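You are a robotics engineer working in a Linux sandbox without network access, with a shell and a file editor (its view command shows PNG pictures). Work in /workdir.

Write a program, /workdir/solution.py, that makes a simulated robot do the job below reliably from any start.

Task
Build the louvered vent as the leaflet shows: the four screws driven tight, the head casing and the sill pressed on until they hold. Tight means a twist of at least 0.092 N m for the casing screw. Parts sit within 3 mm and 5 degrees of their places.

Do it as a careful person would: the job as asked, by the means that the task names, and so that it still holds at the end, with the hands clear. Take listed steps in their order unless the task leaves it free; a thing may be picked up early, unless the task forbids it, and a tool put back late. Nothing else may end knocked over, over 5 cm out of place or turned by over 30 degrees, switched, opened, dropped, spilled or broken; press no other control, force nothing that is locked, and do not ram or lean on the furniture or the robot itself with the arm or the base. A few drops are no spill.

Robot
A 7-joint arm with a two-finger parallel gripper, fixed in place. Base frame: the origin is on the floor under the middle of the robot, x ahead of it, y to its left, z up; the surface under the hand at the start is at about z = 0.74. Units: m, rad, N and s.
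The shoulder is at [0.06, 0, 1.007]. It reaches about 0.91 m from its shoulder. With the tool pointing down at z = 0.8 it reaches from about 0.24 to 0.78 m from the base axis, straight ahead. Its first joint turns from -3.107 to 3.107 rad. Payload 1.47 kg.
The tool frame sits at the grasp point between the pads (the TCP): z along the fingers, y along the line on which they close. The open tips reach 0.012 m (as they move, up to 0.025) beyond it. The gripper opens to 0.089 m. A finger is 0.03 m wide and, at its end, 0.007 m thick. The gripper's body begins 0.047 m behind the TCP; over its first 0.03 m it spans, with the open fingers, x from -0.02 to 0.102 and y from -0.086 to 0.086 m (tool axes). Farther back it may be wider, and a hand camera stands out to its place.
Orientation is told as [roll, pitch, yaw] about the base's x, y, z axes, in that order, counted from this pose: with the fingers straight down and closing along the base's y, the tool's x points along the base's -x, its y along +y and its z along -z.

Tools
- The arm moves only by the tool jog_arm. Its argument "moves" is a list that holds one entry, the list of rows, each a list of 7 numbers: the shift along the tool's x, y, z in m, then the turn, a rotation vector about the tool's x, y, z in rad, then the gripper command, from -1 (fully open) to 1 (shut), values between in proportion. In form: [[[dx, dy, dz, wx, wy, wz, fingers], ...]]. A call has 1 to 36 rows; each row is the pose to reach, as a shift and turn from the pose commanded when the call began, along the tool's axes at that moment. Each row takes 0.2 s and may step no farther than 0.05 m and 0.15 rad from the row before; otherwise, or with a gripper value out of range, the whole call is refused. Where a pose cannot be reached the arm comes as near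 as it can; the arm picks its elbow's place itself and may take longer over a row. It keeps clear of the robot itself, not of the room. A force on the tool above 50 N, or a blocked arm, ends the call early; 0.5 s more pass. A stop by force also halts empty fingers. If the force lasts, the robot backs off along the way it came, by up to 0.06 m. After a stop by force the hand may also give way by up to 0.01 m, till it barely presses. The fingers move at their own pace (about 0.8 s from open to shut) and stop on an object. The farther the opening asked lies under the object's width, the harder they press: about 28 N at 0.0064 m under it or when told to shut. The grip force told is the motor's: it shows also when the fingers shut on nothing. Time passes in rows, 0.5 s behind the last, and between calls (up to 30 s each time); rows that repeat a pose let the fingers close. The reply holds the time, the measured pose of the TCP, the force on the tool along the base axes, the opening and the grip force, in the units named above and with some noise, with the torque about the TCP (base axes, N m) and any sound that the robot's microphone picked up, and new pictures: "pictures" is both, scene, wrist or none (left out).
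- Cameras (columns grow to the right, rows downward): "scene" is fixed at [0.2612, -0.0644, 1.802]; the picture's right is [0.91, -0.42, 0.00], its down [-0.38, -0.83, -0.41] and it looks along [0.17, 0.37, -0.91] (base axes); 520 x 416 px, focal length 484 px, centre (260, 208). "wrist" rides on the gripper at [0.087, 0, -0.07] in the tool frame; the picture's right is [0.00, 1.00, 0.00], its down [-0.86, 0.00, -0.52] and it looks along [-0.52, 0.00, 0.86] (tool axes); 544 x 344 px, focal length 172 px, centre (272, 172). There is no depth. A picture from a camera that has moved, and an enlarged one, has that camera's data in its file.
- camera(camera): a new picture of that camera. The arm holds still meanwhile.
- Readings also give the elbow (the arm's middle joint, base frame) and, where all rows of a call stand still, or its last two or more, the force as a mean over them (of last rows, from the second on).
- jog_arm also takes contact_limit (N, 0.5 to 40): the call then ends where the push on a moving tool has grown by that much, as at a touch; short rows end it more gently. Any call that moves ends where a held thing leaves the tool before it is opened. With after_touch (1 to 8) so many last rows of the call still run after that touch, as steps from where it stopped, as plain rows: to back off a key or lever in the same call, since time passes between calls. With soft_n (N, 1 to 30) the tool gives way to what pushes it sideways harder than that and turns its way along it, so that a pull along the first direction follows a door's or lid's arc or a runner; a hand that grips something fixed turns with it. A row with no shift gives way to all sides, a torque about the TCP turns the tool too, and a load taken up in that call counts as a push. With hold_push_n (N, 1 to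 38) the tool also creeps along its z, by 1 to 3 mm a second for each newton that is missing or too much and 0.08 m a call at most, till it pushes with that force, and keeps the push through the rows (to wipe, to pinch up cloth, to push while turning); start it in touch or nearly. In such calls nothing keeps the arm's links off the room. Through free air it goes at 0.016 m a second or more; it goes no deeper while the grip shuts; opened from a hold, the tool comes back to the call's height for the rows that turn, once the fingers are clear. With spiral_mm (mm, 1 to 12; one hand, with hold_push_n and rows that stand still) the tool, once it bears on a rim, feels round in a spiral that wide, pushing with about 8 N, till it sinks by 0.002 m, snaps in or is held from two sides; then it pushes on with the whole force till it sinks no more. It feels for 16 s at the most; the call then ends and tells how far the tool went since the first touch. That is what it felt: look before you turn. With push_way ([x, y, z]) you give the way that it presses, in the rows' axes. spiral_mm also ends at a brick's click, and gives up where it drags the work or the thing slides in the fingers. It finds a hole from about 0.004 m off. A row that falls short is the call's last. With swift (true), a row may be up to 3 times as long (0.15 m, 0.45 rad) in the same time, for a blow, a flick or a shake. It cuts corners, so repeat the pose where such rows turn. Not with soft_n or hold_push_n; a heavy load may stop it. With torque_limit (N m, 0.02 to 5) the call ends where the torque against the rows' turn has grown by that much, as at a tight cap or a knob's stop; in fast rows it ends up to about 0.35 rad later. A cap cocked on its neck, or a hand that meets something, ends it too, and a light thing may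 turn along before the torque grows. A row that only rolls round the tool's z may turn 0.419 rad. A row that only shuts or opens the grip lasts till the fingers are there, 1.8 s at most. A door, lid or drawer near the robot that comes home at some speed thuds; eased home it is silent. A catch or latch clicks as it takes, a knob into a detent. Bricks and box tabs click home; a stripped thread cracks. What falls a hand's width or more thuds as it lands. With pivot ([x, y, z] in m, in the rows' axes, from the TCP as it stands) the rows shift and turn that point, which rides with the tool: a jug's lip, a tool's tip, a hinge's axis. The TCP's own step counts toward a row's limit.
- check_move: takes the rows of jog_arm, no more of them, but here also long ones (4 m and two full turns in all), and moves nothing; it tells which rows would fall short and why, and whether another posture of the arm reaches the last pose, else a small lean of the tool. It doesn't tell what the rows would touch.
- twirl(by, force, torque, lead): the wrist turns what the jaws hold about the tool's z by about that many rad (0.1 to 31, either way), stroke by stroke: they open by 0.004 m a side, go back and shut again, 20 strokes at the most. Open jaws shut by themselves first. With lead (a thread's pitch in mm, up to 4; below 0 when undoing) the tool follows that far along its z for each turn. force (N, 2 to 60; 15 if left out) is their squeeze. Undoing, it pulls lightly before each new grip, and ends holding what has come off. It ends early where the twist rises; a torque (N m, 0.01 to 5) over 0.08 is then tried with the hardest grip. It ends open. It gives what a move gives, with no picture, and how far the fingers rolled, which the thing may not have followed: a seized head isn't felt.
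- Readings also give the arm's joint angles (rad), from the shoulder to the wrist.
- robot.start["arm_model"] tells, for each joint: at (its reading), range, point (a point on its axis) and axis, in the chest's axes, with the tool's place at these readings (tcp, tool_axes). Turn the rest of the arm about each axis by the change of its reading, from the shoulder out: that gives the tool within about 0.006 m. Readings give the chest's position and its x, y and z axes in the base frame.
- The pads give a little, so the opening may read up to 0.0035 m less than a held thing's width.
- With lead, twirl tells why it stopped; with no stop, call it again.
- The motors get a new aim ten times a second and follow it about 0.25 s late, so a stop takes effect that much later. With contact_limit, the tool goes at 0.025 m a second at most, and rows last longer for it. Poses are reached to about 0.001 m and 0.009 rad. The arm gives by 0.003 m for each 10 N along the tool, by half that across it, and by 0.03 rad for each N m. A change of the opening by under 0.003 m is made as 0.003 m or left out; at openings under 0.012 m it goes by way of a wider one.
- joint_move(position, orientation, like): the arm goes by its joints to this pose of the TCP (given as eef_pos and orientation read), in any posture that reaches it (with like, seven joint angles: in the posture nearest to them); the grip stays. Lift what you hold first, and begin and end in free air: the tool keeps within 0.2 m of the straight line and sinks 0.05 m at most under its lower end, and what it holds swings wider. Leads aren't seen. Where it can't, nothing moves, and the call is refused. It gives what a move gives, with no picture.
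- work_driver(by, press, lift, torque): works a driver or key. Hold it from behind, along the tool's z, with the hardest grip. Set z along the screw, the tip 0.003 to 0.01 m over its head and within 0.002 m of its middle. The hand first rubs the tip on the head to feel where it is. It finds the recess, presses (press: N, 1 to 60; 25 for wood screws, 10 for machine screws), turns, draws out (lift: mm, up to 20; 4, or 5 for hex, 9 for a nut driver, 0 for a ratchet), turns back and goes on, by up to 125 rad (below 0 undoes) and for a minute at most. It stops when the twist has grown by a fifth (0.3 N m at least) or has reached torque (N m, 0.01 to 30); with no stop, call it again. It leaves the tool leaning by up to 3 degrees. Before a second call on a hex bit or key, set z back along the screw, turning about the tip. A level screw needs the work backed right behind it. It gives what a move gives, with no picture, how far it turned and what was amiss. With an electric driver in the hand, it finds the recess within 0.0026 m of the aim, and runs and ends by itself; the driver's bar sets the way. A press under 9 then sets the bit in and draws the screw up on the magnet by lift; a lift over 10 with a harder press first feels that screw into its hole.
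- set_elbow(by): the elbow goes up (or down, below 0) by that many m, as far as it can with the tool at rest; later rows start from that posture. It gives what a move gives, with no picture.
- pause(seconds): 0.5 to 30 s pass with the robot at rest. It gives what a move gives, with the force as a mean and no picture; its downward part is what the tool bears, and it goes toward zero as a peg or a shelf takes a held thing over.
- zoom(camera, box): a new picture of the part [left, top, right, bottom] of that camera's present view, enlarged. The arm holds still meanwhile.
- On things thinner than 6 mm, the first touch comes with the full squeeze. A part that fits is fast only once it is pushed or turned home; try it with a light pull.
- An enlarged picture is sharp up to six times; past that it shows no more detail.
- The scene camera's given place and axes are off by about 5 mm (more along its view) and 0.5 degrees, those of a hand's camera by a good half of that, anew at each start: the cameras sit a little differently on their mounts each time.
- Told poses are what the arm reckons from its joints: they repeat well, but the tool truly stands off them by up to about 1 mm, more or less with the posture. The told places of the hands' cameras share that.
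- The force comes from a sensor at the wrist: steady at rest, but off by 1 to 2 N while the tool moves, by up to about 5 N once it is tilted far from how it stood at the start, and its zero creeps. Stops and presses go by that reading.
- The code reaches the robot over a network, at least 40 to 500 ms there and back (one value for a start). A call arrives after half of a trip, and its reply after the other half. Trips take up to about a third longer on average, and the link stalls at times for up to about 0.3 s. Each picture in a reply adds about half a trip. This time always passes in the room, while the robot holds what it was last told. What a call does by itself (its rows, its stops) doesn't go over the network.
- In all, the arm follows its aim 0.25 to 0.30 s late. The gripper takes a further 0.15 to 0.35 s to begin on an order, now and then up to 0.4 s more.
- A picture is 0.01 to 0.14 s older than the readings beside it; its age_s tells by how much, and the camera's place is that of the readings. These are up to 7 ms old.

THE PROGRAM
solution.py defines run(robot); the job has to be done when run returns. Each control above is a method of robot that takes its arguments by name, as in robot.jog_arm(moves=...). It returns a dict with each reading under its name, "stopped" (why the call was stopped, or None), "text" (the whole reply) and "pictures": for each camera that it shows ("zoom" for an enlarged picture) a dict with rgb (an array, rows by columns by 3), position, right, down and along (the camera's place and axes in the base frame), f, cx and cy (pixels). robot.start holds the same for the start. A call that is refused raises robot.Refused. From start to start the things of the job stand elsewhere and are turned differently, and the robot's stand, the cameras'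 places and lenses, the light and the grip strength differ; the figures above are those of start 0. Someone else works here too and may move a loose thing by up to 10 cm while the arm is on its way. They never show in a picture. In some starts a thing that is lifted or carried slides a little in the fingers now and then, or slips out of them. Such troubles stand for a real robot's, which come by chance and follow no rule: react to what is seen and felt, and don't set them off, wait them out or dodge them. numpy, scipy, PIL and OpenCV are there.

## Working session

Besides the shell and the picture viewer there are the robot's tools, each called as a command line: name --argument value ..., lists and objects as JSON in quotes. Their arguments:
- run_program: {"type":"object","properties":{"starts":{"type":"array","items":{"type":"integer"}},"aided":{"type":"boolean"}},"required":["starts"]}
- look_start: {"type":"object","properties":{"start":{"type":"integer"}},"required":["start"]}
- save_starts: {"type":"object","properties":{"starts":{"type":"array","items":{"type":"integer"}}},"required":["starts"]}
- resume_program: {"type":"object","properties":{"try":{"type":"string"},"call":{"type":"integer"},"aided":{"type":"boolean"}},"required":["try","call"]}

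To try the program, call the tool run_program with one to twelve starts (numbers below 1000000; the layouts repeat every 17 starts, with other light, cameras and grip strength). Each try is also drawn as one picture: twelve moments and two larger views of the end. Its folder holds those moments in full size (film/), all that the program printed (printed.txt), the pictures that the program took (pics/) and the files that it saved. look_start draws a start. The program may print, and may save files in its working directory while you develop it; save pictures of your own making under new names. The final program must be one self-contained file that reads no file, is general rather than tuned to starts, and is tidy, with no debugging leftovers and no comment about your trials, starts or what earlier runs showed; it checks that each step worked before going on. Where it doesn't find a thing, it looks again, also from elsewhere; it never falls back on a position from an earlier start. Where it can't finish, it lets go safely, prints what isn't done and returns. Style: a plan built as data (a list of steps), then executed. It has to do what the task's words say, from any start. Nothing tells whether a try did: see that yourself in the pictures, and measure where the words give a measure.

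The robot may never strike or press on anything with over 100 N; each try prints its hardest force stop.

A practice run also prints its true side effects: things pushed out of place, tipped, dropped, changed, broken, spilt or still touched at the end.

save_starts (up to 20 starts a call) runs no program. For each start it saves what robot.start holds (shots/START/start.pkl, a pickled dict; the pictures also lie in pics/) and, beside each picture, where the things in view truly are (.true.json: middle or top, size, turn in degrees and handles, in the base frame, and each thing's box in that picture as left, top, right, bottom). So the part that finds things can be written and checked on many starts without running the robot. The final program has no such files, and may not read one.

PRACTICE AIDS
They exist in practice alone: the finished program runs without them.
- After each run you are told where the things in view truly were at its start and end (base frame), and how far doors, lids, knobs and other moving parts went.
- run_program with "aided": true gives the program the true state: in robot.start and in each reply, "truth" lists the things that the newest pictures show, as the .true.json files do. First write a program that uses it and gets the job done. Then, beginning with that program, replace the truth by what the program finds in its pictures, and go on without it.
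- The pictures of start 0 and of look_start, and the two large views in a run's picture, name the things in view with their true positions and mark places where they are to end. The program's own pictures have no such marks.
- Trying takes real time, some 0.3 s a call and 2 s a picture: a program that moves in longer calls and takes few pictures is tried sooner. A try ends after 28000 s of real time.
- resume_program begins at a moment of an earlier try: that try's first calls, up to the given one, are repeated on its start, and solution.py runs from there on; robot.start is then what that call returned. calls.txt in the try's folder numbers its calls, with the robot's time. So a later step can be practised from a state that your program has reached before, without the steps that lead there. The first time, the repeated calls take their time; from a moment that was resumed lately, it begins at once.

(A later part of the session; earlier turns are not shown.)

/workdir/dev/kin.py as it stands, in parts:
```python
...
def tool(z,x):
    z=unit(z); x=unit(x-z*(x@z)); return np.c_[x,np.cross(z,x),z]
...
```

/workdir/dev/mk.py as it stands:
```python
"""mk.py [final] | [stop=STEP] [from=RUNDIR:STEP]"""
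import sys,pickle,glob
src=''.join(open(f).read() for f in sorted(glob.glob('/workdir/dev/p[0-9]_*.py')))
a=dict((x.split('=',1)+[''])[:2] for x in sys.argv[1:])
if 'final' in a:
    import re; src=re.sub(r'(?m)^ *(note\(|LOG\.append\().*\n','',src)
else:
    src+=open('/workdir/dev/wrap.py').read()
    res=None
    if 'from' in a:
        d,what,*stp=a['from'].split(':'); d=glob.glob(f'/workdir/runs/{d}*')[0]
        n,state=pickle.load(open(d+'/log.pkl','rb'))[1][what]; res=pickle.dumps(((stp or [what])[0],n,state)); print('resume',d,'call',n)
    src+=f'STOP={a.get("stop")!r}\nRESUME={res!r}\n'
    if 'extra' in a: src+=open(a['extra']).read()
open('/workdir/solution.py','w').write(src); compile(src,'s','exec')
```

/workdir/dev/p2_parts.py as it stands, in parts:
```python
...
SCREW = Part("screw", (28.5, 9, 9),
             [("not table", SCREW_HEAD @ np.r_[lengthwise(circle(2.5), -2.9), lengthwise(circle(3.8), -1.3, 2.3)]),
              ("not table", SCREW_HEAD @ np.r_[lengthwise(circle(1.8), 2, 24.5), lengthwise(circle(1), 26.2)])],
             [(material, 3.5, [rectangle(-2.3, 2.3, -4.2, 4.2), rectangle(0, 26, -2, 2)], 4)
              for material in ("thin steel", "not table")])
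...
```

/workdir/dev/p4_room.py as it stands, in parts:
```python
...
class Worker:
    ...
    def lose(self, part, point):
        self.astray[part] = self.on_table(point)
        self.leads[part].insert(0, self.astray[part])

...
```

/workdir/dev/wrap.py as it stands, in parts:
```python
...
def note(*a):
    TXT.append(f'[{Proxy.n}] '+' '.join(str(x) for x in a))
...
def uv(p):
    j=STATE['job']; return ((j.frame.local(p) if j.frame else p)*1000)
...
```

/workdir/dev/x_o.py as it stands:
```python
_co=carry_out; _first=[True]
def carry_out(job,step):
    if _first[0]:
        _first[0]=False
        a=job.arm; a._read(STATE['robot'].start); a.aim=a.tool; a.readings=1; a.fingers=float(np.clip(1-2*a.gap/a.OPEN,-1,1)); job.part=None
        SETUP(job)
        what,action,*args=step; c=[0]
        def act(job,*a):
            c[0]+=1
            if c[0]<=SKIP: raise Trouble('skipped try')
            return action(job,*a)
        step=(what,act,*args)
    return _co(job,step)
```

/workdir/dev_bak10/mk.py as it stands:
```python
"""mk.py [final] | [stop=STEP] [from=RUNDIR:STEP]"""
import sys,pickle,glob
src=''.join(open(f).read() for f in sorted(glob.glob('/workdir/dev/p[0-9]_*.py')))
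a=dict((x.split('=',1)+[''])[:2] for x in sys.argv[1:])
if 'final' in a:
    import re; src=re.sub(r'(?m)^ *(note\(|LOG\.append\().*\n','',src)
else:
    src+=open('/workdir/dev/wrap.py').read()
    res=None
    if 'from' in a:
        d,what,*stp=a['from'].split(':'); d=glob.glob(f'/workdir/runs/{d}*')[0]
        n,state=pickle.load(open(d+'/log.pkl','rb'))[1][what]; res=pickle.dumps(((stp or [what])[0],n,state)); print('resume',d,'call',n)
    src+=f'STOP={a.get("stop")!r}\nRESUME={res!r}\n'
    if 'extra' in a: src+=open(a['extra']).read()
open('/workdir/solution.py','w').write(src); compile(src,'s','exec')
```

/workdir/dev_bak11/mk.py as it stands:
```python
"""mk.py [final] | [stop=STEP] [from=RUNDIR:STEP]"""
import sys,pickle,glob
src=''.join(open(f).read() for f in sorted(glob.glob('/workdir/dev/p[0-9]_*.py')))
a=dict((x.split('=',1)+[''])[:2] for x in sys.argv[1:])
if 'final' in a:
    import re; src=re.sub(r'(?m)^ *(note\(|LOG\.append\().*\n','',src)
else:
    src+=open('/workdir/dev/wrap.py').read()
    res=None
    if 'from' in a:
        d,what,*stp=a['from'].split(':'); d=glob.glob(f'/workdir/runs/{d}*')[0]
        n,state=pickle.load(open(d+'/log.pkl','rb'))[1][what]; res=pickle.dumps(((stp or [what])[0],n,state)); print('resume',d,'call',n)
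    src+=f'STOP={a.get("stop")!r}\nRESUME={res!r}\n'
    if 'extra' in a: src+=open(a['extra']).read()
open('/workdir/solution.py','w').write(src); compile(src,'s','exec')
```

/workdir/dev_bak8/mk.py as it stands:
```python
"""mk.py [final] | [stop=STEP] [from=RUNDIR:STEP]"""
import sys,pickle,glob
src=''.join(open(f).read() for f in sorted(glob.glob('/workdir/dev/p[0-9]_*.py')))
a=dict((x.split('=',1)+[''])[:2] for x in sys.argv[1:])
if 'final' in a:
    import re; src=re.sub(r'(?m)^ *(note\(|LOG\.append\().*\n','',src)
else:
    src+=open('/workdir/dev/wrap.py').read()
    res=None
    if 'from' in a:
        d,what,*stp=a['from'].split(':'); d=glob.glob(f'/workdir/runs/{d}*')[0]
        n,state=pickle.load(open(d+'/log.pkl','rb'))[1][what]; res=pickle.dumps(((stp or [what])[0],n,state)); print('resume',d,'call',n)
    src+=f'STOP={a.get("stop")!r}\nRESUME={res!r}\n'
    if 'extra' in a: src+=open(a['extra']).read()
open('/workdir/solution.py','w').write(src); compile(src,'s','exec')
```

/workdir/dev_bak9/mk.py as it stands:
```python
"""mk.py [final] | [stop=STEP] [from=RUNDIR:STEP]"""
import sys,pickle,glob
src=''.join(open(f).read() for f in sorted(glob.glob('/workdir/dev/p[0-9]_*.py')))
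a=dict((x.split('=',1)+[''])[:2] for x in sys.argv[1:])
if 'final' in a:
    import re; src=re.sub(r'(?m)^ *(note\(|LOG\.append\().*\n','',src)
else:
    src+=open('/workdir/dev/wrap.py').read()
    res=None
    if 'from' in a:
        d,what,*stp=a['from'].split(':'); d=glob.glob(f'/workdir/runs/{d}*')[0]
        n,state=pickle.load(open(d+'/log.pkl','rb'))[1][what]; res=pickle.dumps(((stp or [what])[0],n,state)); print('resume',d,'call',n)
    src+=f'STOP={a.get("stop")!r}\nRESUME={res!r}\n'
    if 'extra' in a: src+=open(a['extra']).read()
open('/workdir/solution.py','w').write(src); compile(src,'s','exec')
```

View /workdir/runs/116_start172/film.png

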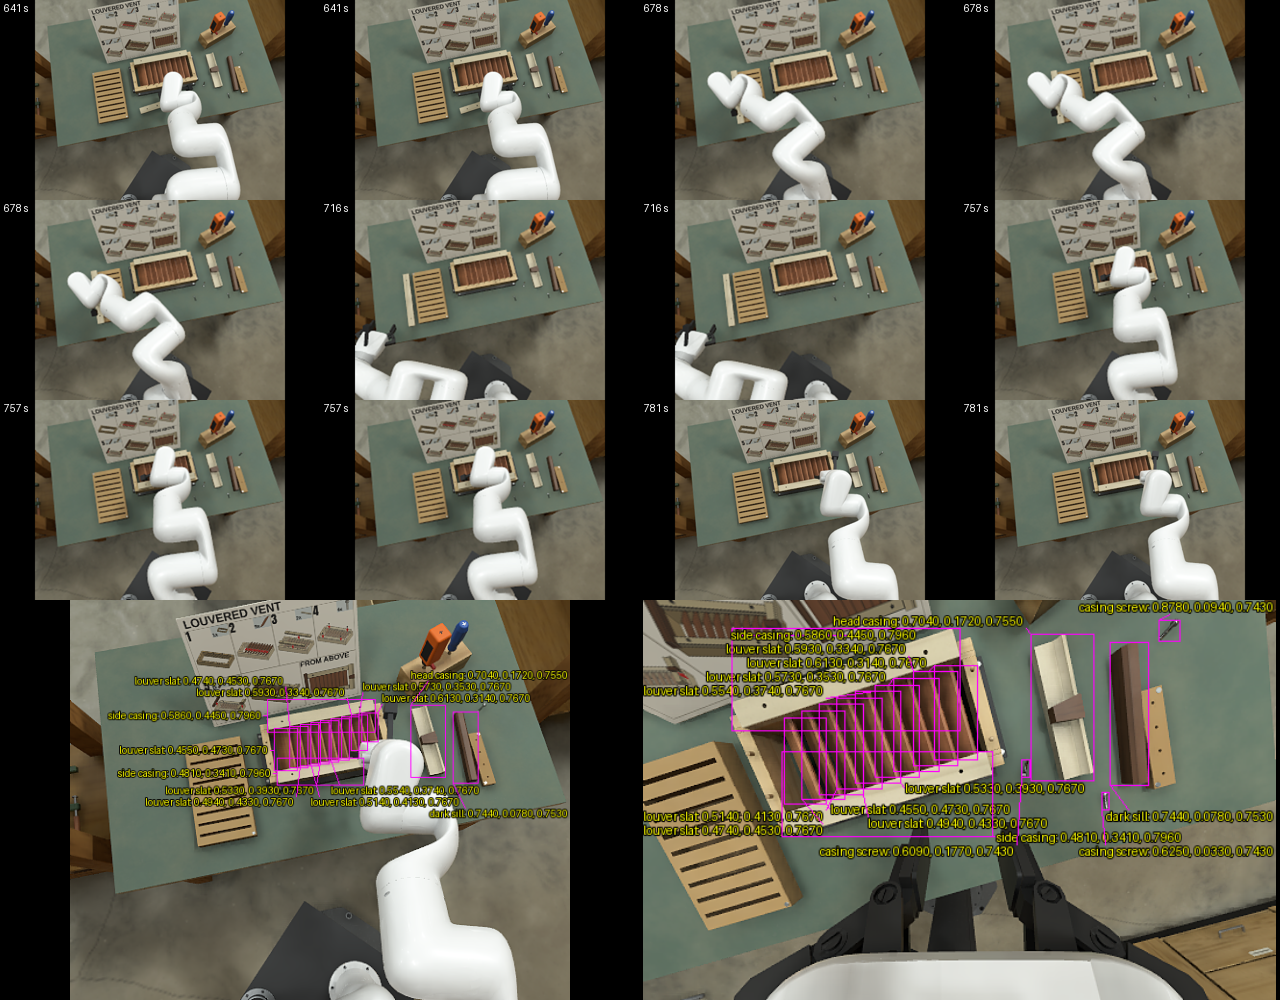

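```bash
cd /workdir/dev; sed -n 384,396p ../runs/113_start166/calls.txt | tr '\n' ';'; cat x_o.py > x166.py; cat >> x166.py <<'E'
SKIP=1
def SETUP(job):
    job.leads[SCREW].clear(); job.lose(SCREW,job.arm.tool.p); note('lost at',uv(job.arm.tool.p),job.arm.gap)
E
python3 mk.py "from=114_start166:stand screw 4" "stop=drive screw 1" extra=x166.py
```

```text
384 655.4 s zoom;385 656.5 s jog_arm;386 658.5 s jog_arm;387 659.4 s jog_arm;388 660.8 s jog_arm;389 661.7 s jog_arm;390 663.9 s jog_arm;391 664.7 s jog_arm;392 666.1 s jog_arm;393 668.6 s jog_arm;394 668.7 s zoom;395 669.2 s zoom;396 671.0 s jog_arm;resume /workdir/runs/114_start166 call 395
```

resume_program --try "113_start166" --call 392

```text
start 166: the program crashed; ended at 666 s after 0 calls; force stops 0; side effects: none; picture: runs/117_start166/film.png
truly, at the start (base frame, m): louver slat middle [0.055, 0.479, 0.774], turned 45.0 degrees; louver slat middle [0.075, 0.499, 0.774], turned 45.0 degrees; louver slat middle [0.095, 0.519, 0.774], turned 45.0 degrees; louver slat middle [0.115, 0.539, 0.774], turned 45.0 degrees; louver slat middle [0.134, 0.559, 0.774], turned 45.0 degrees; louver slat middle [0.154, 0.578, 0.774], turned 45.0 degrees; louver slat middle [0.174, 0.598, 0.774], turned 45.0 degrees; louver slat middle [0.194, 0.618, 0.774], turned 45.0 degrees; louver slat middle [0.214, 0.638, 0.774], turned 45.0 degrees; side casing middle [0.254, 0.204, 0.746], turned -48.0 degrees; side casing middle [0.3, 0.302, 0.746], turned -46.0 degrees; head casing middle [0.48, 0.165, 0.755], turned -45.0 degrees; dark sill middle [0.551, 0.045, 0.753], turned -39.0 degrees; casing screw middle [0.452, 0.055, 0.743], turned -36.0 degrees; casing screw middle [0.495, 0.087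, 0.743], turned -98.0 degrees; electric cross screwdriver middle [0.629, 0.278, 0.899], turned -55.0 degrees
truly, at the end (base frame, m): louver slat middle [0.313, 0.472, 0.767], turned -45.0 degrees; louver slat middle [0.471, 0.313, 0.767], turned -45.0 degrees; louver slat middle [0.451, 0.333, 0.767], turned -45.0 degrees; louver slat middle [0.432, 0.354, 0.767], turned -45.0 degrees; louver slat middle [0.412, 0.373, 0.767], turned -45.0 degrees; louver slat middle [0.392, 0.393, 0.767], turned -45.0 degrees; louver slat middle [0.372, 0.412, 0.767], turned -45.0 degrees; louver slat middle [0.352, 0.432, 0.767], turned -45.0 degrees; louver slat middle [0.332, 0.452, 0.767], turned -45.0 degrees; side casing middle [0.444, 0.445, 0.796], turned -45.0 degrees; side casing middle [0.339, 0.34, 0.796], turned 135.0 degrees; head casing middle [0.48, 0.165, 0.755], turned -45.0 degrees; dark sill middle [0.551, 0.045, 0.753], turned -39.0 degrees; casing screw middle [0.518, 0.371, 0.803], turned 109.0 degrees; electric cross screwdriver middle [0.629, 0.278, 0.899], turned -55.0 degrees; cross screwdriver middle [0.678, 0.21, 0.841], turned -55.0 degrees
Traceback (most recent call last):
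  File "solution.py", line 2654, in run
    try: _run(robot)
         ~~~~^^^^^^^
  File "solution.py", line 2500, in run
    if not carry_out(job, step):
           ~~~~~~~~~^^^^^^^^^^^
  File "solution.py", line 2666, in carry_out
    SETUP(job)
    ~~~~~^^^^^
  File "solution.py", line 2676, in SETUP
    job.leads[SCREW].clear(); job.lose(SCREW,job.arm.tool.p); note('lost at',uv(job.arm.tool.p),job.arm.gap)
                                                                             ~~^^^^^^^^^^^^^^^^
  File "solution.py", line 2539, in uv
    j=STATE['job']; return ((j.frame.local(p) if j.frame else p)*1000)
      ~~~~~^^^^^^^
KeyError: 'job'
```

```bash
cd /workdir/dev; cat x166.py; cat x_o.py; cat mk.py; wc -l p?_*.py
```

```text
_co=carry_out; _first=[True]
def carry_out(job,step):
    if _first[0]:
        _first[0]=False
        a=job.arm; a._read(STATE['robot'].start); a.aim=a.tool; a.readings=1; a.fingers=float(np.clip(1-2*a.gap/a.OPEN,-1,1)); job.part=None
        SETUP(job)
        what,action,*args=step; c=[0]
        def act(job,*a):
            c[0]+=1
            if c[0]<=SKIP: raise Trouble('skipped try')
            return action(job,*a)
        step=(what,act,*args)
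    return _co(job,step)
SKIP=1
def SETUP(job):
    job.leads[SCREW].clear(); job.lose(SCREW,job.arm.tool.p); note('lost at',uv(job.arm.tool.p),job.arm.gap)
_co=carry_out; _first=[True]
def carry_out(job,step):
    if _first[0]:
        _first[0]=False
        a=job.arm; a._read(STATE['robot'].start); a.aim=a.tool; a.readings=1; a.fingers=float(np.clip(1-2*a.gap/a.OPEN,-1,1)); job.part=None
        SETUP(job)
        what,action,*args=step; c=[0]
        def act(job,*a):
            c[0]+=1
            if c[0]<=SKIP: raise Trouble('skipped try')
            return action(job,*a)
        step=(what,act,*args)
    return _co(job,step)
"""mk.py [final] | [stop=STEP] [from=RUNDIR:STEP]"""
import sys,pickle,glob
src=''.join(open(f).read() for f in sorted(glob.glob('/workdir/dev/p[0-9]_*.py')))
a=dict((x.split('=',1)+[''])[:2] for x in sys.argv[1:])
if 'final' in a:
    import re; src=re.sub(r'(?m)^ *(note\(|LOG\.append\().*\n','',src)
else:
    src+=open('/workdir/dev/wrap.py').read()
    res=None
    if 'from' in a:
        d,what,*stp=a['from'].split(':'); d=glob.glob(f'/workdir/runs/{d}*')[0]
        n,state=pickle.load(open(d+'/log.pkl','rb'))[1][what]; res=pickle.dumps(((stp or [what])[0],n,state)); print('resume',d,'call',n)
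    src+=f'STOP={a.get("stop")!r}\nRESUME={res!r}\n'
    if 'extra' in a: src+=open(a['extra']).read()
open('/workdir/solution.py','w').write(src); compile(src,'s','exec')
   344 p1_core.py
   149 p2_parts.py
   425 p3_vision.py
   464 p4_room.py
  1122 p5_job.py
  2504 total
```

```bash
cd /workdir/dev; cat p5_job.py
```

```text
# ---------------------------------------------------------------- the job

# Where to look for loose parts, in the frame's axes; the nearest to a part's usual side comes first.
STATIONS = np.array([(0, -190, 0), (300, -150, 0), (380, 30, 0), (-330, -100, 0)]) * MM
# The views that measure the frame: a place on it (mm), the camera's swing and slant (degrees), its distance (mm).
MEASURING_VIEWS = ((0, 0, 80, -10, 250), (-150, -40, 0, 0, 180), (-100, 0, 20, 30, 250), (0, 0, 0, 0, 170),
                   (100, 0, -20, 30, 250), (150, -40, 0, 0, 180), (0, 0, -80, -10, 250))
# For each loose part: the search's step and least score, and the picture's half width.
SEARCH = {CASING: (3 * MM, 0.35, 0.27), SILL: (3 * MM, 0.35, 0.22), HEAD: (3 * MM, 0.35, 0.22),
          SCREW: (MM, 0.24, 0.125)}
# For each bar: how high above its foot the fingertips stay, how high it may ride on its pegs before it is pressed,
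# the places along it (mm) to take it, the best first, and the known things of its colour.
Bar = namedtuple("Bar", "depth rides offsets alike")
BARS = {CASING: Bar(MM, 2.5 * MM, (15, 25, 5, 40, 60), ("frame's casing",)),
        SILL: Bar(10 * MM, 4 * MM, (10, 20, 0, 35, -15, 50, -35, 65, -50, -65), ("frame's louver",)),
        HEAD: Bar(3 * MM, 4 * MM, (8, 0, 20, 35, -15, 50, -35), ("frame's casing",))}
# Grips on the driver that keep its bit in the camera's view: the lean (degrees), the height and the set-back (mm).
DRIVER_GRIPS = ((-30, 195, 0), (-40, 195, 0), (-20, 195, 0), (-50, 168, 8), (-60, 138, 5))
DOWN_GROOVE = unit((-1, 0, -1))
# Offsets, in a slat's axes, at which it is tried in its grooves.
GROOVE_PROBES = np.array([(-0.3, 0, 0), (-0.3, 1.5, 0), (-2.5, 0, 0), (2.5, 0, 0), (0, -1.5, 0)]) * MM
SCREW_LEAN = 55 * DEG
TIPPING = 55 * DEG
CORNER = 13 * MM
SWEEP_TILTS = ((0, 0), (15, 0), (30, 0), (40, 0), (50, 0), (0, 15), (0, -15), (20, 15), (20, -15))
SLAT_LYING = Pose((0, SLAT.height / 2, SLAT.width / 2), turn(X * np.pi / 2))
# A way to take a slat: the tool's pose in the slat's axes, and the opening, before and after the jaws shut.
Grip = namedtuple("Grip", "cost hand held gap width")


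def usual_grips():
    """The ways to take a slat from the rack."""
    for (rank, lean), offset, level in product(enumerate((-20, 20, -10, 10, -30, 30, 40, 50)), (0, 25), (32, 38, 45)):
        hand = grasp((-offset * MM, 0, level * MM), (lean < 0) * np.pi, lean * DEG, SLAT.width)
        yield Grip(0.03 * rank + offset / 100 + (level - 32) / 25, hand, hand, SLAT.width + 9 * MM, SLAT.width)


def odd_grips():
    """The ways to take a slat that lies anyhow: by its edges, or by its faces, which the jaws may have to turn."""
    for offset, yaw, lean in product((0, 20, -20, 38, -38, 54, -54), (0, np.pi), (0, 20, -20, 40, -40, 60, -60)):
        cost, edge = abs(offset) / 200 + abs(lean) / 200, -CORNER * np.sign(lean)
        for level, roll in product((34, 44), (0, 20, -20)):
            point = np.array([offset, 0, level - abs(lean) / 6]) * MM
            held, pinch = grasp(point, yaw, lean * DEG, SLAT.width, edge), Pose((0, 0, (level + 58) / 2 * MM))
            hand = pinch @ Pose(R=turn(X * roll * DEG)) @ pinch.inv() @ held
            yield Grip(cost + (level - 34) / 50 + abs(roll) / 80, hand, held, (16 + abs(roll) / 2) * MM, SLAT.width)
        for depth, roll in product((-4, 1), (0, 15, -15)):
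            width, point = SLAT.height * np.cos(roll * DEG), np.array([offset, 0, depth - abs(roll) / 2]) * MM
            hand = SLAT_LYING.inv() @ grasp(point, yaw, lean * DEG, width, edge, roll * DEG)
            yield Grip(0.3 + cost + depth / 40 + abs(lean) / 200 + abs(roll) / 50, hand, hand, width + 9 * MM, width)


class Job(Worker):
    def __init__(self, robot):
        super().__init__(robot)
        self.tries = 0
        self.frame = self.rack = self.driver = self.driver_yaw = None
        self.sightings = []
        self.slots, self.grooves = list(range(9)), [*range(1, 9), 0]
        self.target = self.unpushed = self.unloaded = None
        self.holes, self.heads, self.tight = {}, {}, set()
        self.groove_shift = 0.4 * MM

    # ---- getting to know the place

    def find_frame(self):
        scene = camera_of(self.arm.robot.start["pictures"]["scene"])
        model = self.arm.model
        yaw = model.outward(scene.p + scene.z * (TABLE - scene.p[2]) / scene.z[2])
        yaw += (0, 0.35, -0.35, 0.8, -0.8)[self.tries % 5]
        spot = self.on_table(model.shoulder) + 0.48 * heading(yaw)
        self.look_down(spot, 0.455, yaw, 8 * DEG)
        score, frame = self.eye.whole().search(FRAME.faces, spot, 0.5, 4 * MM)[0]
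        if score < 0.3:
            raise Trouble("the frame is not in view")
        if frame.y @ (frame.p - model.shoulder) < 0:
            frame = frame @ Pose(R=turn(Z * np.pi))
        self.frame, self.sightings = frame, []
        self.look_down(frame @ (FRAME_HEIGHT * Z), 0.38)
        if self.sight_holes(14 * MM) < 3:
            raise Trouble("what looked like the frame has no screw holes")
        self.settle_frame()

    def sight_holes(self, reach):
        """Note where the frame's screw holes show from here. Tells how many did."""
        count = len(self.sightings)
        for hole in SCREW_HOLES - HOLE_SHADE * Z:
            view = self.eye.look(self.frame @ hole)
            pixel = view.hole(self.frame @ hole, 4.2 * MM, reach) if view.shows(self.frame @ hole) else None
            if pixel is not None:
                self.sightings.append((view, hole, pixel))
        return len(self.sightings) - count

    def settle_frame(self):
        self.frame, miss = self.eye.calibrate(self.sightings, self.frame)
        self.table = self.frame.p[2]
        self.room.put("table", self.frame, (-2000, 2000, -2000, 2000, -500, 0))
        self.room.put("frame", self.frame, *FRAME_BOXES)
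        self.room.put("leaflet", self.frame @ Pose((0, 98 * MM, 0), turn(-26.8 * DEG * X)), (-400, 190, 0, 60, 0, 300))
        self.room.put("leaflet's foot", self.frame, (-400, 190, 98, 500, 0, 10))
        return miss

    def find_driver(self):
        """Find the electric driver by the cross on its top, and the stand by the hand driver beside it."""
        spots = [self.frame @ (u * MM, v * MM, 0) for u, v in ((280, 100), (300, -50), (430, 100), (150, 150))]
        for spot in ([self.on_table(self.driver.p)] if self.driver else []) + spots:
            for _ in range(2):
                self.look_down(spot + 0.227 * Z, 0.26, slant=20 * DEG)
                view = self.eye.look(spot + 0.227 * Z, 0.14)
                score, pose = view.search(DRIVER.faces, spot, 0.14, MM)[0]
                if score < 0.26:
                    break
                pose += DRIVER_FOOT * Z
                pose, share = self.eye.look(pose @ DRIVER.corners).fit(DRIVER, pose, STANDING, 4 * MM)
                if share > 0.6:
                    self.driver = pose
                    return self.place_stand(view)
                spot = self.on_table(pose.p)
        raise Trouble("the electric driver was not found")

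    def place_stand(self, view):
        foot = self.on_table(self.driver.p)
        score, other = view.search(HAND_DRIVER_FACES, foot, 0.1, MM)[0]
        beside = other.p - foot
        if score > 0.12 and 0.06 < np.linalg.norm(beside) < 0.11:
            stand = Pose(foot, axes_from(Z, beside))
            self.room.put("stand", stand, (-55, 139, -35, 35, 0, 70))
            self.room.put("hand driver", other, (-18, 18, -18, 18, 0, 198))
        else:
            self.room.put("stand", Pose(foot, self.frame.R), (-55, 139, -90, 90, 0, 70))
            self.room.put("hand driver", Pose(foot, self.frame.R), (45, 100, -70, 70, 0, 198))
        self.room.put("driver", self.driver, DRIVER_BOX)
        self.room.drop("unseen")

    def calibrate(self):
        """Learn how the camera and the joints truly sit from the frame's screw holes, seen from several sides."""
        yaw = self.arm.model.outward(self.frame.p)
        for u, v, swing, slant, distance in MEASURING_VIEWS:
            target = self.frame @ (u * MM, v * MM, FRAME_HEIGHT)
            self.look_down(target, distance * MM, yaw + swing * DEG, slant * DEG)
            self.sight_holes(10 * MM)
            miss = self.settle_frame()
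        if len(self.sightings) < 16 or miss > 0.5 * MM:
            raise Trouble("the frame's holes could not be measured")

    def relocate_frame(self):
        """Measure the frame anew: it has some play in its fence."""
        self.sightings = []
        self.look_down(self.frame @ (FRAME_HEIGHT * Z), 0.24 + 0.04 * self.tries)
        if self.sight_holes(5 * MM) < 3:
            raise Trouble("the frame's holes are not in view")
        frame, miss = self.eye.locate(self.sightings, self.frame)
        note('   LOCATE',self.frame.local(frame.p)*1000,(frame.yaw-self.frame.yaw)/DEG,miss*1000)
        if miss > MM:
            raise Trouble("the frame's holes could not be measured")
        self.frame = frame

    def find_rack(self):
        for station in np.roll(STATIONS, 1 - self.tries, 0)[:2]:
            spot = self.frame @ station
            self.look_down(spot, 0.42)
            score, pose = self.eye.look(spot, 0.26).search(RACK.faces, spot, 0.2, 3 * MM)[0]
            if score < 0.25:
                continue
            self.look_down(pose.p + 0.06 * Z, 0.3)
            view = self.eye.look(pose @ RACK.corners, 0.03)
            pose = view.search(RACK.faces, pose.p, 0.16, 2 * MM)[0][1]
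            pose, share = view.fit(RACK, pose, FLAT, 6 * MM)
            if share > 0.3:
                self.rack = pose
                self.room.put("rack", pose, *RACK_BOXES)
                for slot in self.slots:
                    self.room.put(f"slat {slot}", self.slot_pose(slot), SLAT.box)
                return
        raise Trouble("the rack of slats was not found")

    # ---- loose parts

    def sight(self, part, spot, count):
        """Likely poses of a part on the free table round a spot, from where the camera is."""
        step, least, span = SEARCH[part]
        found = self.eye.look(spot, span).search(part.faces, spot, span, step, count, max(part.width, 0.03))
        return [pose for score, pose in found
                if score > least and self.room.clearance(pose.p + 3 * MM * Z, skip=["table", "litter"]) > 0]

    def spots_for(self, part):
        """Places where a part was seen: earlier, and then in a survey of the table."""
        leads = self.leads[part]
        while leads:
            yield leads.pop(0)
        for station in STATIONS if part is CASING else np.roll(STATIONS, -1, 0):
            spot = self.frame @ station + ring(0.06, 3)[self.tries % 4]
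            self.look_down(spot, 0.45)
            for tile in ring(0.175, 6 if part is SCREW else 0):
                for pose in self.sight(part, spot + tile, 4 if part is SCREW else 2):
                    if all(np.linalg.norm(pose.p - lead) > 0.02 for lead in leads):
                        leads.append(pose.p)
            while leads:
                yield leads.pop(0)

    def find_at(self, part, spot):
        """The pose of a part on the table round a spot, or None. What lies round it is noted in self.ground."""
        self.look_down(spot, 0.33)
        for pose in sorted(self.sight(part, spot, 3), key=lambda pose: np.linalg.norm(pose.p - spot) > 0.03):
            view = self.eye.look(pose @ part.corners, 0.01 + part.length / 40)
            fits = [view.fit(part, pose @ flip, FLAT, 4 * MM + part.length / 40) for flip in part.flips[:2]]
            pose, share = max(fits, key=lambda fit: fit[1])
            doubtful = part is SCREW and not view.shows_thread(pose @ SCREW_SHANK)
            if share > (0.6 if doubtful else max(0.5 - 0.04 * self.tries, 0.3)):
                self.note_ground(self.eye.look(pose.p, Ground.SPAN), pose.p, part, pose)
                return pose
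        return None

    def find(self, part):
        self.ground = None
        for spot in self.spots_for(part):
            pose = self.find_at(part, spot)
            if pose:
                return pose
        raise Trouble(f"no {part.name} was found")

    def approach(self, part, pose, grip, gap):
        """Hover over a grip and look once more. Gives the part's pose and the grip as they are now."""
        self.leads[part].insert(0, self.on_table(pose.p))
        self.arm.set_gap(gap)
        self.travel(grip + 0.045 * Z)
        view = self.eye.look(pose @ part.corners)
        view.depth = self.room.depths(view, ("frame", "rack", "stand"))
        now, share = view.fit(part, pose, FLAT, 3 * MM)
        if share < 0.3:
            self.tried.append(grip)
            raise Trouble(f"the {part.name} is no longer seen where it was")
        return now, now @ pose.inv() @ grip

    def best_seat(self, part, hold, places):
        """The best of some poses for a held part, which may be rolled a little for the arm's sake; or None."""
        options = [(abs(roll) * 4, place @ Pose(R=turn(X * roll)))
                   for place in places for roll in np.array([0, 3, -3, 5, -5, 8, -8]) * DEG]
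        return best_of(options, lambda pose: self.merit(pose @ hold.inv(), part.width + 0.012, ["frame"]))

    def bar_grip(self, part, pose, places):
        """The best grip and opening for taking a casing or the sill across its width, or None."""
        def merit(option):
            worth = self.untried(option[0]) and self.merit(*option, ["table"])
            seat = worth > 0 and self.best_seat(part, option[0].inv() @ pose, places)
            return worth * (0.5 + 0.5 * self.merit(seat @ pose.inv() @ option[0], option[1], ["frame"])) if seat else 0

        bar, options = BARS[part], []
        for (rank, offset), side, (lean, high), slack in product(
                enumerate(bar.offsets), (1, -1), ((0, 0), (0, 4 * MM), (0.3, 0.3 * CORNER)), (0.016, 0.008)):
            grip = pose @ grasp((side * offset * MM, 0, bar.depth + high), (side < 0) * np.pi, lean, part.width)
            options.append((0.1 * rank + 70 * high + 20 * (0.016 - slack), (grip, part.width + slack)))
        return best_of(options, merit)

    def find_bar(self, part, places):
        """The pose of a bar on the table. One that was lost may first have to be fetched and set on its foot."""
        spot = self.astray.pop(part, None)
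        if spot is None:
            return self.find(part)
        pose = self.tries < 2 and self.find_at(part, spot)
        if pose and np.linalg.norm(pose.p - spot) < 0.08:
            self.astray[part] = spot
            return pose
        for _ in range(5):
            pose = self.find_astray(part, spot, BARS[part].alike, [place + PEG_HEIGHT * Z for place in places])
            if pose.p[2] < self.table + 4 * MM and abs(pose.x[2]) < 0.03 and pose.z[2] > 0.98:
                return Pose.flat(*self.on_table(pose.p), pose.yaw)
            self.fetch_bar(part, pose)
            spot = self.astray[part]
        raise Trouble(f"the {part.name} does not come to lie on its foot")
< truncated lines 273-809 >
..., or at least to where it has more room."""
        @cache
        def prospect(moved):
            choice = self.any_screw_grip(pose + moved)
            if choice:
                return 0.7 + 0.3 * self.merit(*choice[:2], ["table"])
            return np.clip(10 * self.room.clearance((pose + moved) @ SCREW.bulk, 0, ["table", "litter"]), 0.2, 0.4)

        def merit(option):
            start, shift, moved = option
            worth = self.untried(start) and self.room_to_lie(pose + shift)
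            for share in np.linspace(0, 1, 7):
                if worth > 0:
                    worth = min(worth, self.merit(start + share * shift, MM, ["table"], 6 * MM))
            return worth > 0 and worth ** 0.25 * prospect(moved) * (1 if any(moved) else 0.6)

        start, shift, _ = self.choose(self.sweeps(pose), "take or shift the screw", merit)
        note("   SWEEP", self.frame.R.T @ shift * 1000, self.frame.R.T @ start.z, merit((start, shift, _)))
        self.tried.append(start)
        self.arm.set_gap(0)
        self.travel(start + 0.015 * Z)
        self.feel(start - 3 * MM * Z, 2, 2 * MM)
        self.arm.move(self.arm.aim + MM * Z)
        self.feel(self.arm.aim + shift, 5)
        self.leads[SCREW].insert(0, self.on_table(self.arm.tool @ (finger_reach(0) * Z) + 0.02 * unit(shift)))
        self.rise(0.03)

    def insert_screw(self, screw):
        """Lower the held screw into a hole, feeling round for it, and let go."""
        hole = self.holes[screw]

        def tool_for(upright):
            return upright @ (self.hold @ SCREW_TIP).inv()

        def merit(upright):
            tool = tool_for(upright)
            return min(self.merit(pose, 0.02, ["frame"]) for pose in (tool, tool + 0.025 * Z, tool - 0.04 * tool.z))

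        options = [(abs(swing) / 10, Pose(hole, axes_from(heading(self.arm.model.outward(hole) + swing), -Z)))
                   for swing in np.arange(-6, 6) * np.pi / 6]
        upright = self.choose(options, "stand the screw", merit)
        self.travel(tool_for(upright) + 0.025 * Z)
        grid = sorted(product(range(-3, 4), range(-1, 2)), key=lambda cell: np.hypot(cell[0], 1.7 * cell[1]))
        for along, across in grid:
            goal = tool_for(upright) + 1.2 * MM * (along * upright.z + across * upright.y)
            self.glide(goal + 4 * MM * Z)
            if self.feel(goal - 7 * MM * Z, 2.5, MM) < 3 * MM:
                self.heads[screw] = hole
                self.let_go(0.02)
                self.arm.move(self.arm.aim - 0.04 * self.arm.aim.z)
                return self.room.put(f"screw {screw}", Pose(hole), (-5, 5, -5, 5, 0, 16))
            self.glide(self.arm.aim + (goal.p[2] + 4 * MM - self.arm.aim.p[2]) * Z)
        self.rise(0.03)
        raise Trouble("the screw does not go into its hole")

    def stand_screw(self, screw):
        if screw not in self.heads:
            if self.part is not SCREW:
                self.take_screw()
            self.insert_screw(screw)
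        hole = self.holes[screw]
        top = hole + SCREW_STANDS * Z
        for swing, slant, least in ((0, 0, 0.6), (1, 0.15, 0.5), (-1, 0.15, 0.4)):
            self.look_down(top, 0.2, self.arm.model.outward(top) + swing, slant)
            head, share = self.eye.look(top).fit(STANDING_HEAD, Pose(hole), (2 * MM, 2 * MM, 0, 0, 0, 0), 2 * MM)
            if share > least:
                self.heads[screw] = head.p
                return
        del self.heads[screw]
        self.room.drop(f"screw {screw}")
        self.lose(SCREW, hole)
        raise Trouble("the screw does not stand in its hole")

    def take_driver(self):
        self.find_driver()
        options = []
        for side, skew, (lean, height, back) in product(range(4), (0, 5, -5, 10, -10, 15, -15), DRIVER_GRIPS):
            yaw = self.driver.yaw + (90 * side + skew) * DEG
            grip = Pose(self.driver @ (height * MM * Z) + back * MM * heading(yaw), grasp(Z, yaw, lean * DEG, 0).R)
            options.append((abs(skew) / 20 + abs(lean + 30) / 60, grip))
        grip = self.choose(options, "take the driver", lambda grip: self.untried(grip) and min(
            self.merit(grip + rise * Z, 0.07, ["driver"]) for rise in (0, 0.09)))
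        self.arm.set_gap(0.07)
        self.travel(grip - 0.08 * grip.z)
        pose, share = self.eye.look(self.driver @ DRIVER.corners).fit(DRIVER, self.driver, STANDING, 4 * MM)
        if share < 0.5 or np.linalg.norm(pose @ DRIVER.middle - self.driver @ DRIVER.middle) > 7 * MM:
            self.tried.append(grip)
            raise Trouble("the driver is no longer seen where it was")
        hold = grip.inv() @ Pose(self.driver.p, axes_from(Z, grip.x))
        if self.feel(grip) > 4 * MM or not self.shut_on(DRIVER, hold, 45 * MM, 7 * MM):
            self.glide(grip - 0.08 * grip.z)
            raise Trouble("the fingers missed the driver")
        self.driver_yaw = (grip @ hold).yaw
        self.room.drop("driver")
        self.glide(self.arm.aim + 0.09 * Z, step=0.01)

    def hover_driver(self, points, yaws, skip):
        """Bring the held driver upright over the first of some points. Gives its pose with the tip at that point."""
        def merit(yaw):
            goals = [Pose.flat(*point, yaw) @ self.hold.inv() for point in points]
            worth = min(self.merit(goal, skip=skip) for goal in goals)
            return worth * self.nearness(goals[0]) if worth > 0 else worth

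        pose = Pose.flat(*points[0], self.choose(yaws, "bring the driver there", merit))
        self.travel(pose @ self.hold.inv() + 0.045 * Z)
        return pose

    def measure_bit(self, pose):
        """Learn where the bit's tip is: its height by a light touch on a casing, the rest from a picture."""
        self.gauge(pose)
        for rise in (0.014, 0.008):
            self.rise(rise)
            driver = self.arm.tool @ self.hold
            tip, score = self.eye.look(driver.p, 0.025).point(BIT_SIDE, driver.p, 0.035, 0.008)
            note("   BIT", score, driver.local(tip) * 1000, self.hold.inv().p * 1000)
            if score > 0.5:
                pivot = driver @ (self.hold.inv().p * Z)
                self.hold = self.arm.tool.inv() @ Pose(tip, axes_from(pivot - tip, driver.x))
                return

    def run_driver(self):
        """Press the driver down, which runs it, till its clutch clicks or it sinks no more. Tells which."""
        self.arm.sounds.clear()
        still = 0
        for push in (8, 10, 10, 10, 10, 12, 12, 12):
            height = self.arm.tool.p[2]
            self.arm.bear_down(push, 9)
            self.check_hold()
            still = still + 1 if height - self.arm.tool.p[2] < 0.5 * MM else 0
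            if self.arm.heard("click") or still == 3:
                break
        return self.arm.heard("click")

    def free_bit(self):
        """Draw the bit out of a screw. It binds there, and would lift the frame, until push and twist are off it."""
        slack, pull = 0.03, 3
        for _ in range(30):
            push, twist = self.arm.force[2] - self.unloaded[0], self.arm.moment[2] - self.unloaded[1]
            tip = Pose(self.arm.aim @ self.hold.p)
            note("   FREE", push, twist * 100)
            if abs(push) > 2.5:
                self.arm.move(self.arm.aim + np.clip(push / 2.2, -2, 5) * MM * Z)
            elif abs(twist) > slack:
                back = np.copysign(min(0.004 + abs(twist) / 20, 0.025), twist)
                self.arm.move(tip @ Pose(R=turn(Z * back)) @ tip.inv() @ self.arm.aim)
                slack += 0.003
            else:
                stopped = self.arm.move(self.arm.aim + 0.012 * Z, step=2 * MM, contact_limit=pull + max(push, 0))
                if not stopped and self.arm.force[2] > self.unloaded[0] - 3:
                    self.arm.ease_off(0.015)
                    return self.check_hold()
                slack, pull = 0, min(pull + 0.7, 7)
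        raise Trouble("the bit sticks in the screw")

    def drive_screw(self, screw):
        if screw in self.tight:
            return self.free_bit() if self.part is DRIVER else None
        if self.part is not DRIVER:
            self.take_driver()
        head = self.heads[screw]
        beside = head - np.sign(SCREW_HOLES[screw, 0]) * (0.045 + 0.005 * self.tries) * self.frame.x
        yaws = [(abs(np.sin(swing)) / 8, self.frame.yaw + swing) for swing in np.arange(24) * np.pi / 12]
        pose = self.hover_driver([beside, head], yaws, ["frame", f"screw {screw}"])
        self.measure_bit(pose)
        for offset in ring(2.2 * MM, 4 if self.tries else 0):
            goal = Pose(head + offset, pose.R) @ self.hold.inv()
            self.glide(goal + (SCREW_STANDS + 8 * MM) * Z)
            self.unloaded = self.arm.force[2], self.arm.moment[2]
            touch = self.feel(goal + 4 * MM * Z, 3, 2.5 * MM) + 4 * MM
            note("drive", offset, touch)
            if touch > 6 * MM or self.tries > 1:
                if self.run_driver():
                    self.tight.add(screw)
                    self.room.drop(f"screw {screw}")
                    return self.free_bit()
                self.free_bit()
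            self.glide(goal + (SCREW_STANDS + 8 * MM) * Z)
        raise Trouble("the screw is not tight")

    def lower_driver(self, goal):
        """Feel the held driver into its stand: coarsely till the bit finds the hole, then finely till all goes in."""
        offsets, found = spiral(3.5 * MM, 12 + 6 * self.tries), False
        while offsets:
            over = goal + offsets.pop(0)
            self.glide(over + 0.03 * Z)
            short = self.feel(over - (STAND_HEIGHT - DRIVER_FOOT + 3 * MM) * Z, 3)
            if short < 0.04:
                return
            self.glide(over + 0.03 * Z)
            if short < 0.062 and not found:
                goal, offsets, found = over, spiral(1.7 * MM, 18)[1:], True
        raise Trouble("the driver does not go into its stand")

    def return_driver(self):
        """Put the driver back into its stand; if it has left the hand, see that it stands there."""
        if self.part is not DRIVER:
            return self.find_driver()
        mouth = self.on_table(self.driver.p) + STAND_HEIGHT * Z
        yaws = [(abs(swing), self.driver_yaw + swing) for swing in np.arange(-2, 3) * 6 * DEG]
        self.lower_driver(self.hover_driver([mouth], yaws, ["stand"]) @ self.hold.inv())
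        self.let_go(0.07)
        self.arm.move(self.arm.aim - 0.08 * self.arm.aim.z)
        self.room.put("driver", self.driver, DRIVER_BOX)

    # ---- the sill and the head casing

    def fit_end(self, part, u, yaws):
        """Set the sill or the head casing on its pegs, at a place along the frame, and press it home."""
        places = [self.frame @ Pose.flat(u * MM, 0, FRAME_HEIGHT, yaw * DEG) for yaw in yaws]
        if part.name not in self.room.things:
            if self.part is not part:
                self.take_bar(part, places)
            self.seat(places)
            self.room.put(part.name, places[0], part.box)
        top = self.frame @ (np.copysign(END_PEGS, u), 0, FRAME_HEIGHT + part.height)
        options = [(abs(swing) / 10, grasp(top, self.frame.yaw + np.pi / 2 + swing, 0, 0))
                   for swing in np.arange(-3, 4) * np.pi / 6]
        goal = self.choose(options, f"press the {part.name}", lambda pose: self.merit(pose, MM, ["frame", part.name]))
        self.arm.set_gap(0)
        self.travel(goal + 0.01 * Z)
        height = self.feel(goal - 8 * MM * Z, step=2 * MM) - 8 * MM
        seated = -3 * MM < height < 4 * MM
        for push in (12, 20, 26, 31, 36) if seated else ():
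            self.arm.bear_down(push, 4)
            if self.arm.heard("snap"):
                break
        note("press", height * 1000, self.arm.heard("snap"), self.arm.tool.p[2] - goal.p[2])
        self.arm.ease_off(0.04)
        if not seated or not self.arm.heard("snap") and self.tries % 2:
            self.room.drop(part.name)
            self.lose(part, top)
            raise Trouble(f"the {part.name} is not on its pegs")
        if not self.arm.heard("snap"):
            raise Trouble(f"the {part.name} did not snap home")

    def stand_clear(self):
        self.look_down(self.frame.p, 0.42)

    def put_back(self):
        """Put whatever the hand holds back where it came from."""
        if self.part is DRIVER:
            self.return_driver()
        elif self.part:
            pose, self.ground = self.source
            self.lose(self.part, pose.p)
            self.lay_down(pose, self.grip_gap + 8 * MM)

    def recover(self):
        """Ease off whatever the hand touches. A part that has failed three times is put back, to be taken anew."""
        try:
            self.arm.move(self.arm.aim + 0.02 * Z, contact_limit=10)
            self.check_hold()
            if self.tries % 3 == 2 and self.part is not SLAT:
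                self.put_back()
        except self.faults as trouble:
            print(trouble)

    def give_up(self):
        """End with an empty hand that touches nothing."""
        with suppress(*self.faults):
            self.put_back()
        with suppress(*self.faults):
            if self.part:
                self.feel(self.arm.aim - (self.arm.aim.p[2] - self.table) * Z, 3)
                self.let_go(self.grip_gap + 0.012)
            self.rise(0.05)


TRIES = 10
PLAN = [
    ("find the frame", Job.find_frame),
    ("find the drivers", Job.find_driver),
    ("measure the frame", Job.calibrate),
    ("find the slats", Job.find_rack),
    *[(f"slat {slat}", Job.fit_slat) for slat in (1, 2)],
    ("measure the frame again", Job.relocate_frame),
    *[(f"slat {slat}", Job.fit_slat) for slat in range(3, 10)],
    ("measure the frame once more", Job.relocate_frame),
    ("far side casing", Job.fit_casing, 74),
    ("check the far side casing", Job.check_casing, 74),
    ("near side casing", Job.fit_casing, -74),
    ("check the near side casing", Job.check_casing, -74),
    *[(f"stand screw {screw + 1}", Job.stand_screw, screw) for screw in range(4)],
    *[(f"drive screw {screw + 1}", Job.drive_screw, screw) for screw in range(4)],
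    ("put the driver back", Job.return_driver),
    ("sill", Job.fit_end, SILL, -156, (90, -90)),
    ("head casing", Job.fit_end, HEAD, 165.2, (-90,)),
    ("stand clear", Job.stand_clear),
]


def carry_out(job, step):
    """Do one step of the plan, trying again where it fails. Tells whether it was done."""
    what, action, *arguments = step
    job.tried.clear()
    for job.tries in range(TRIES):
        job.ground = None
        try:
            action(job, *arguments)
            return True
        except job.faults as trouble:
            print(f"{what}: {trouble}")
            job.recover()
    return False


def run(robot):
    job = Job(robot)
    for index, step in enumerate(PLAN):
        if not carry_out(job, step):
            job.give_up()
            print("Not done:", ", ".join(what for what, *_ in PLAN[index:]))
            return
    print("The vent is built.")
```

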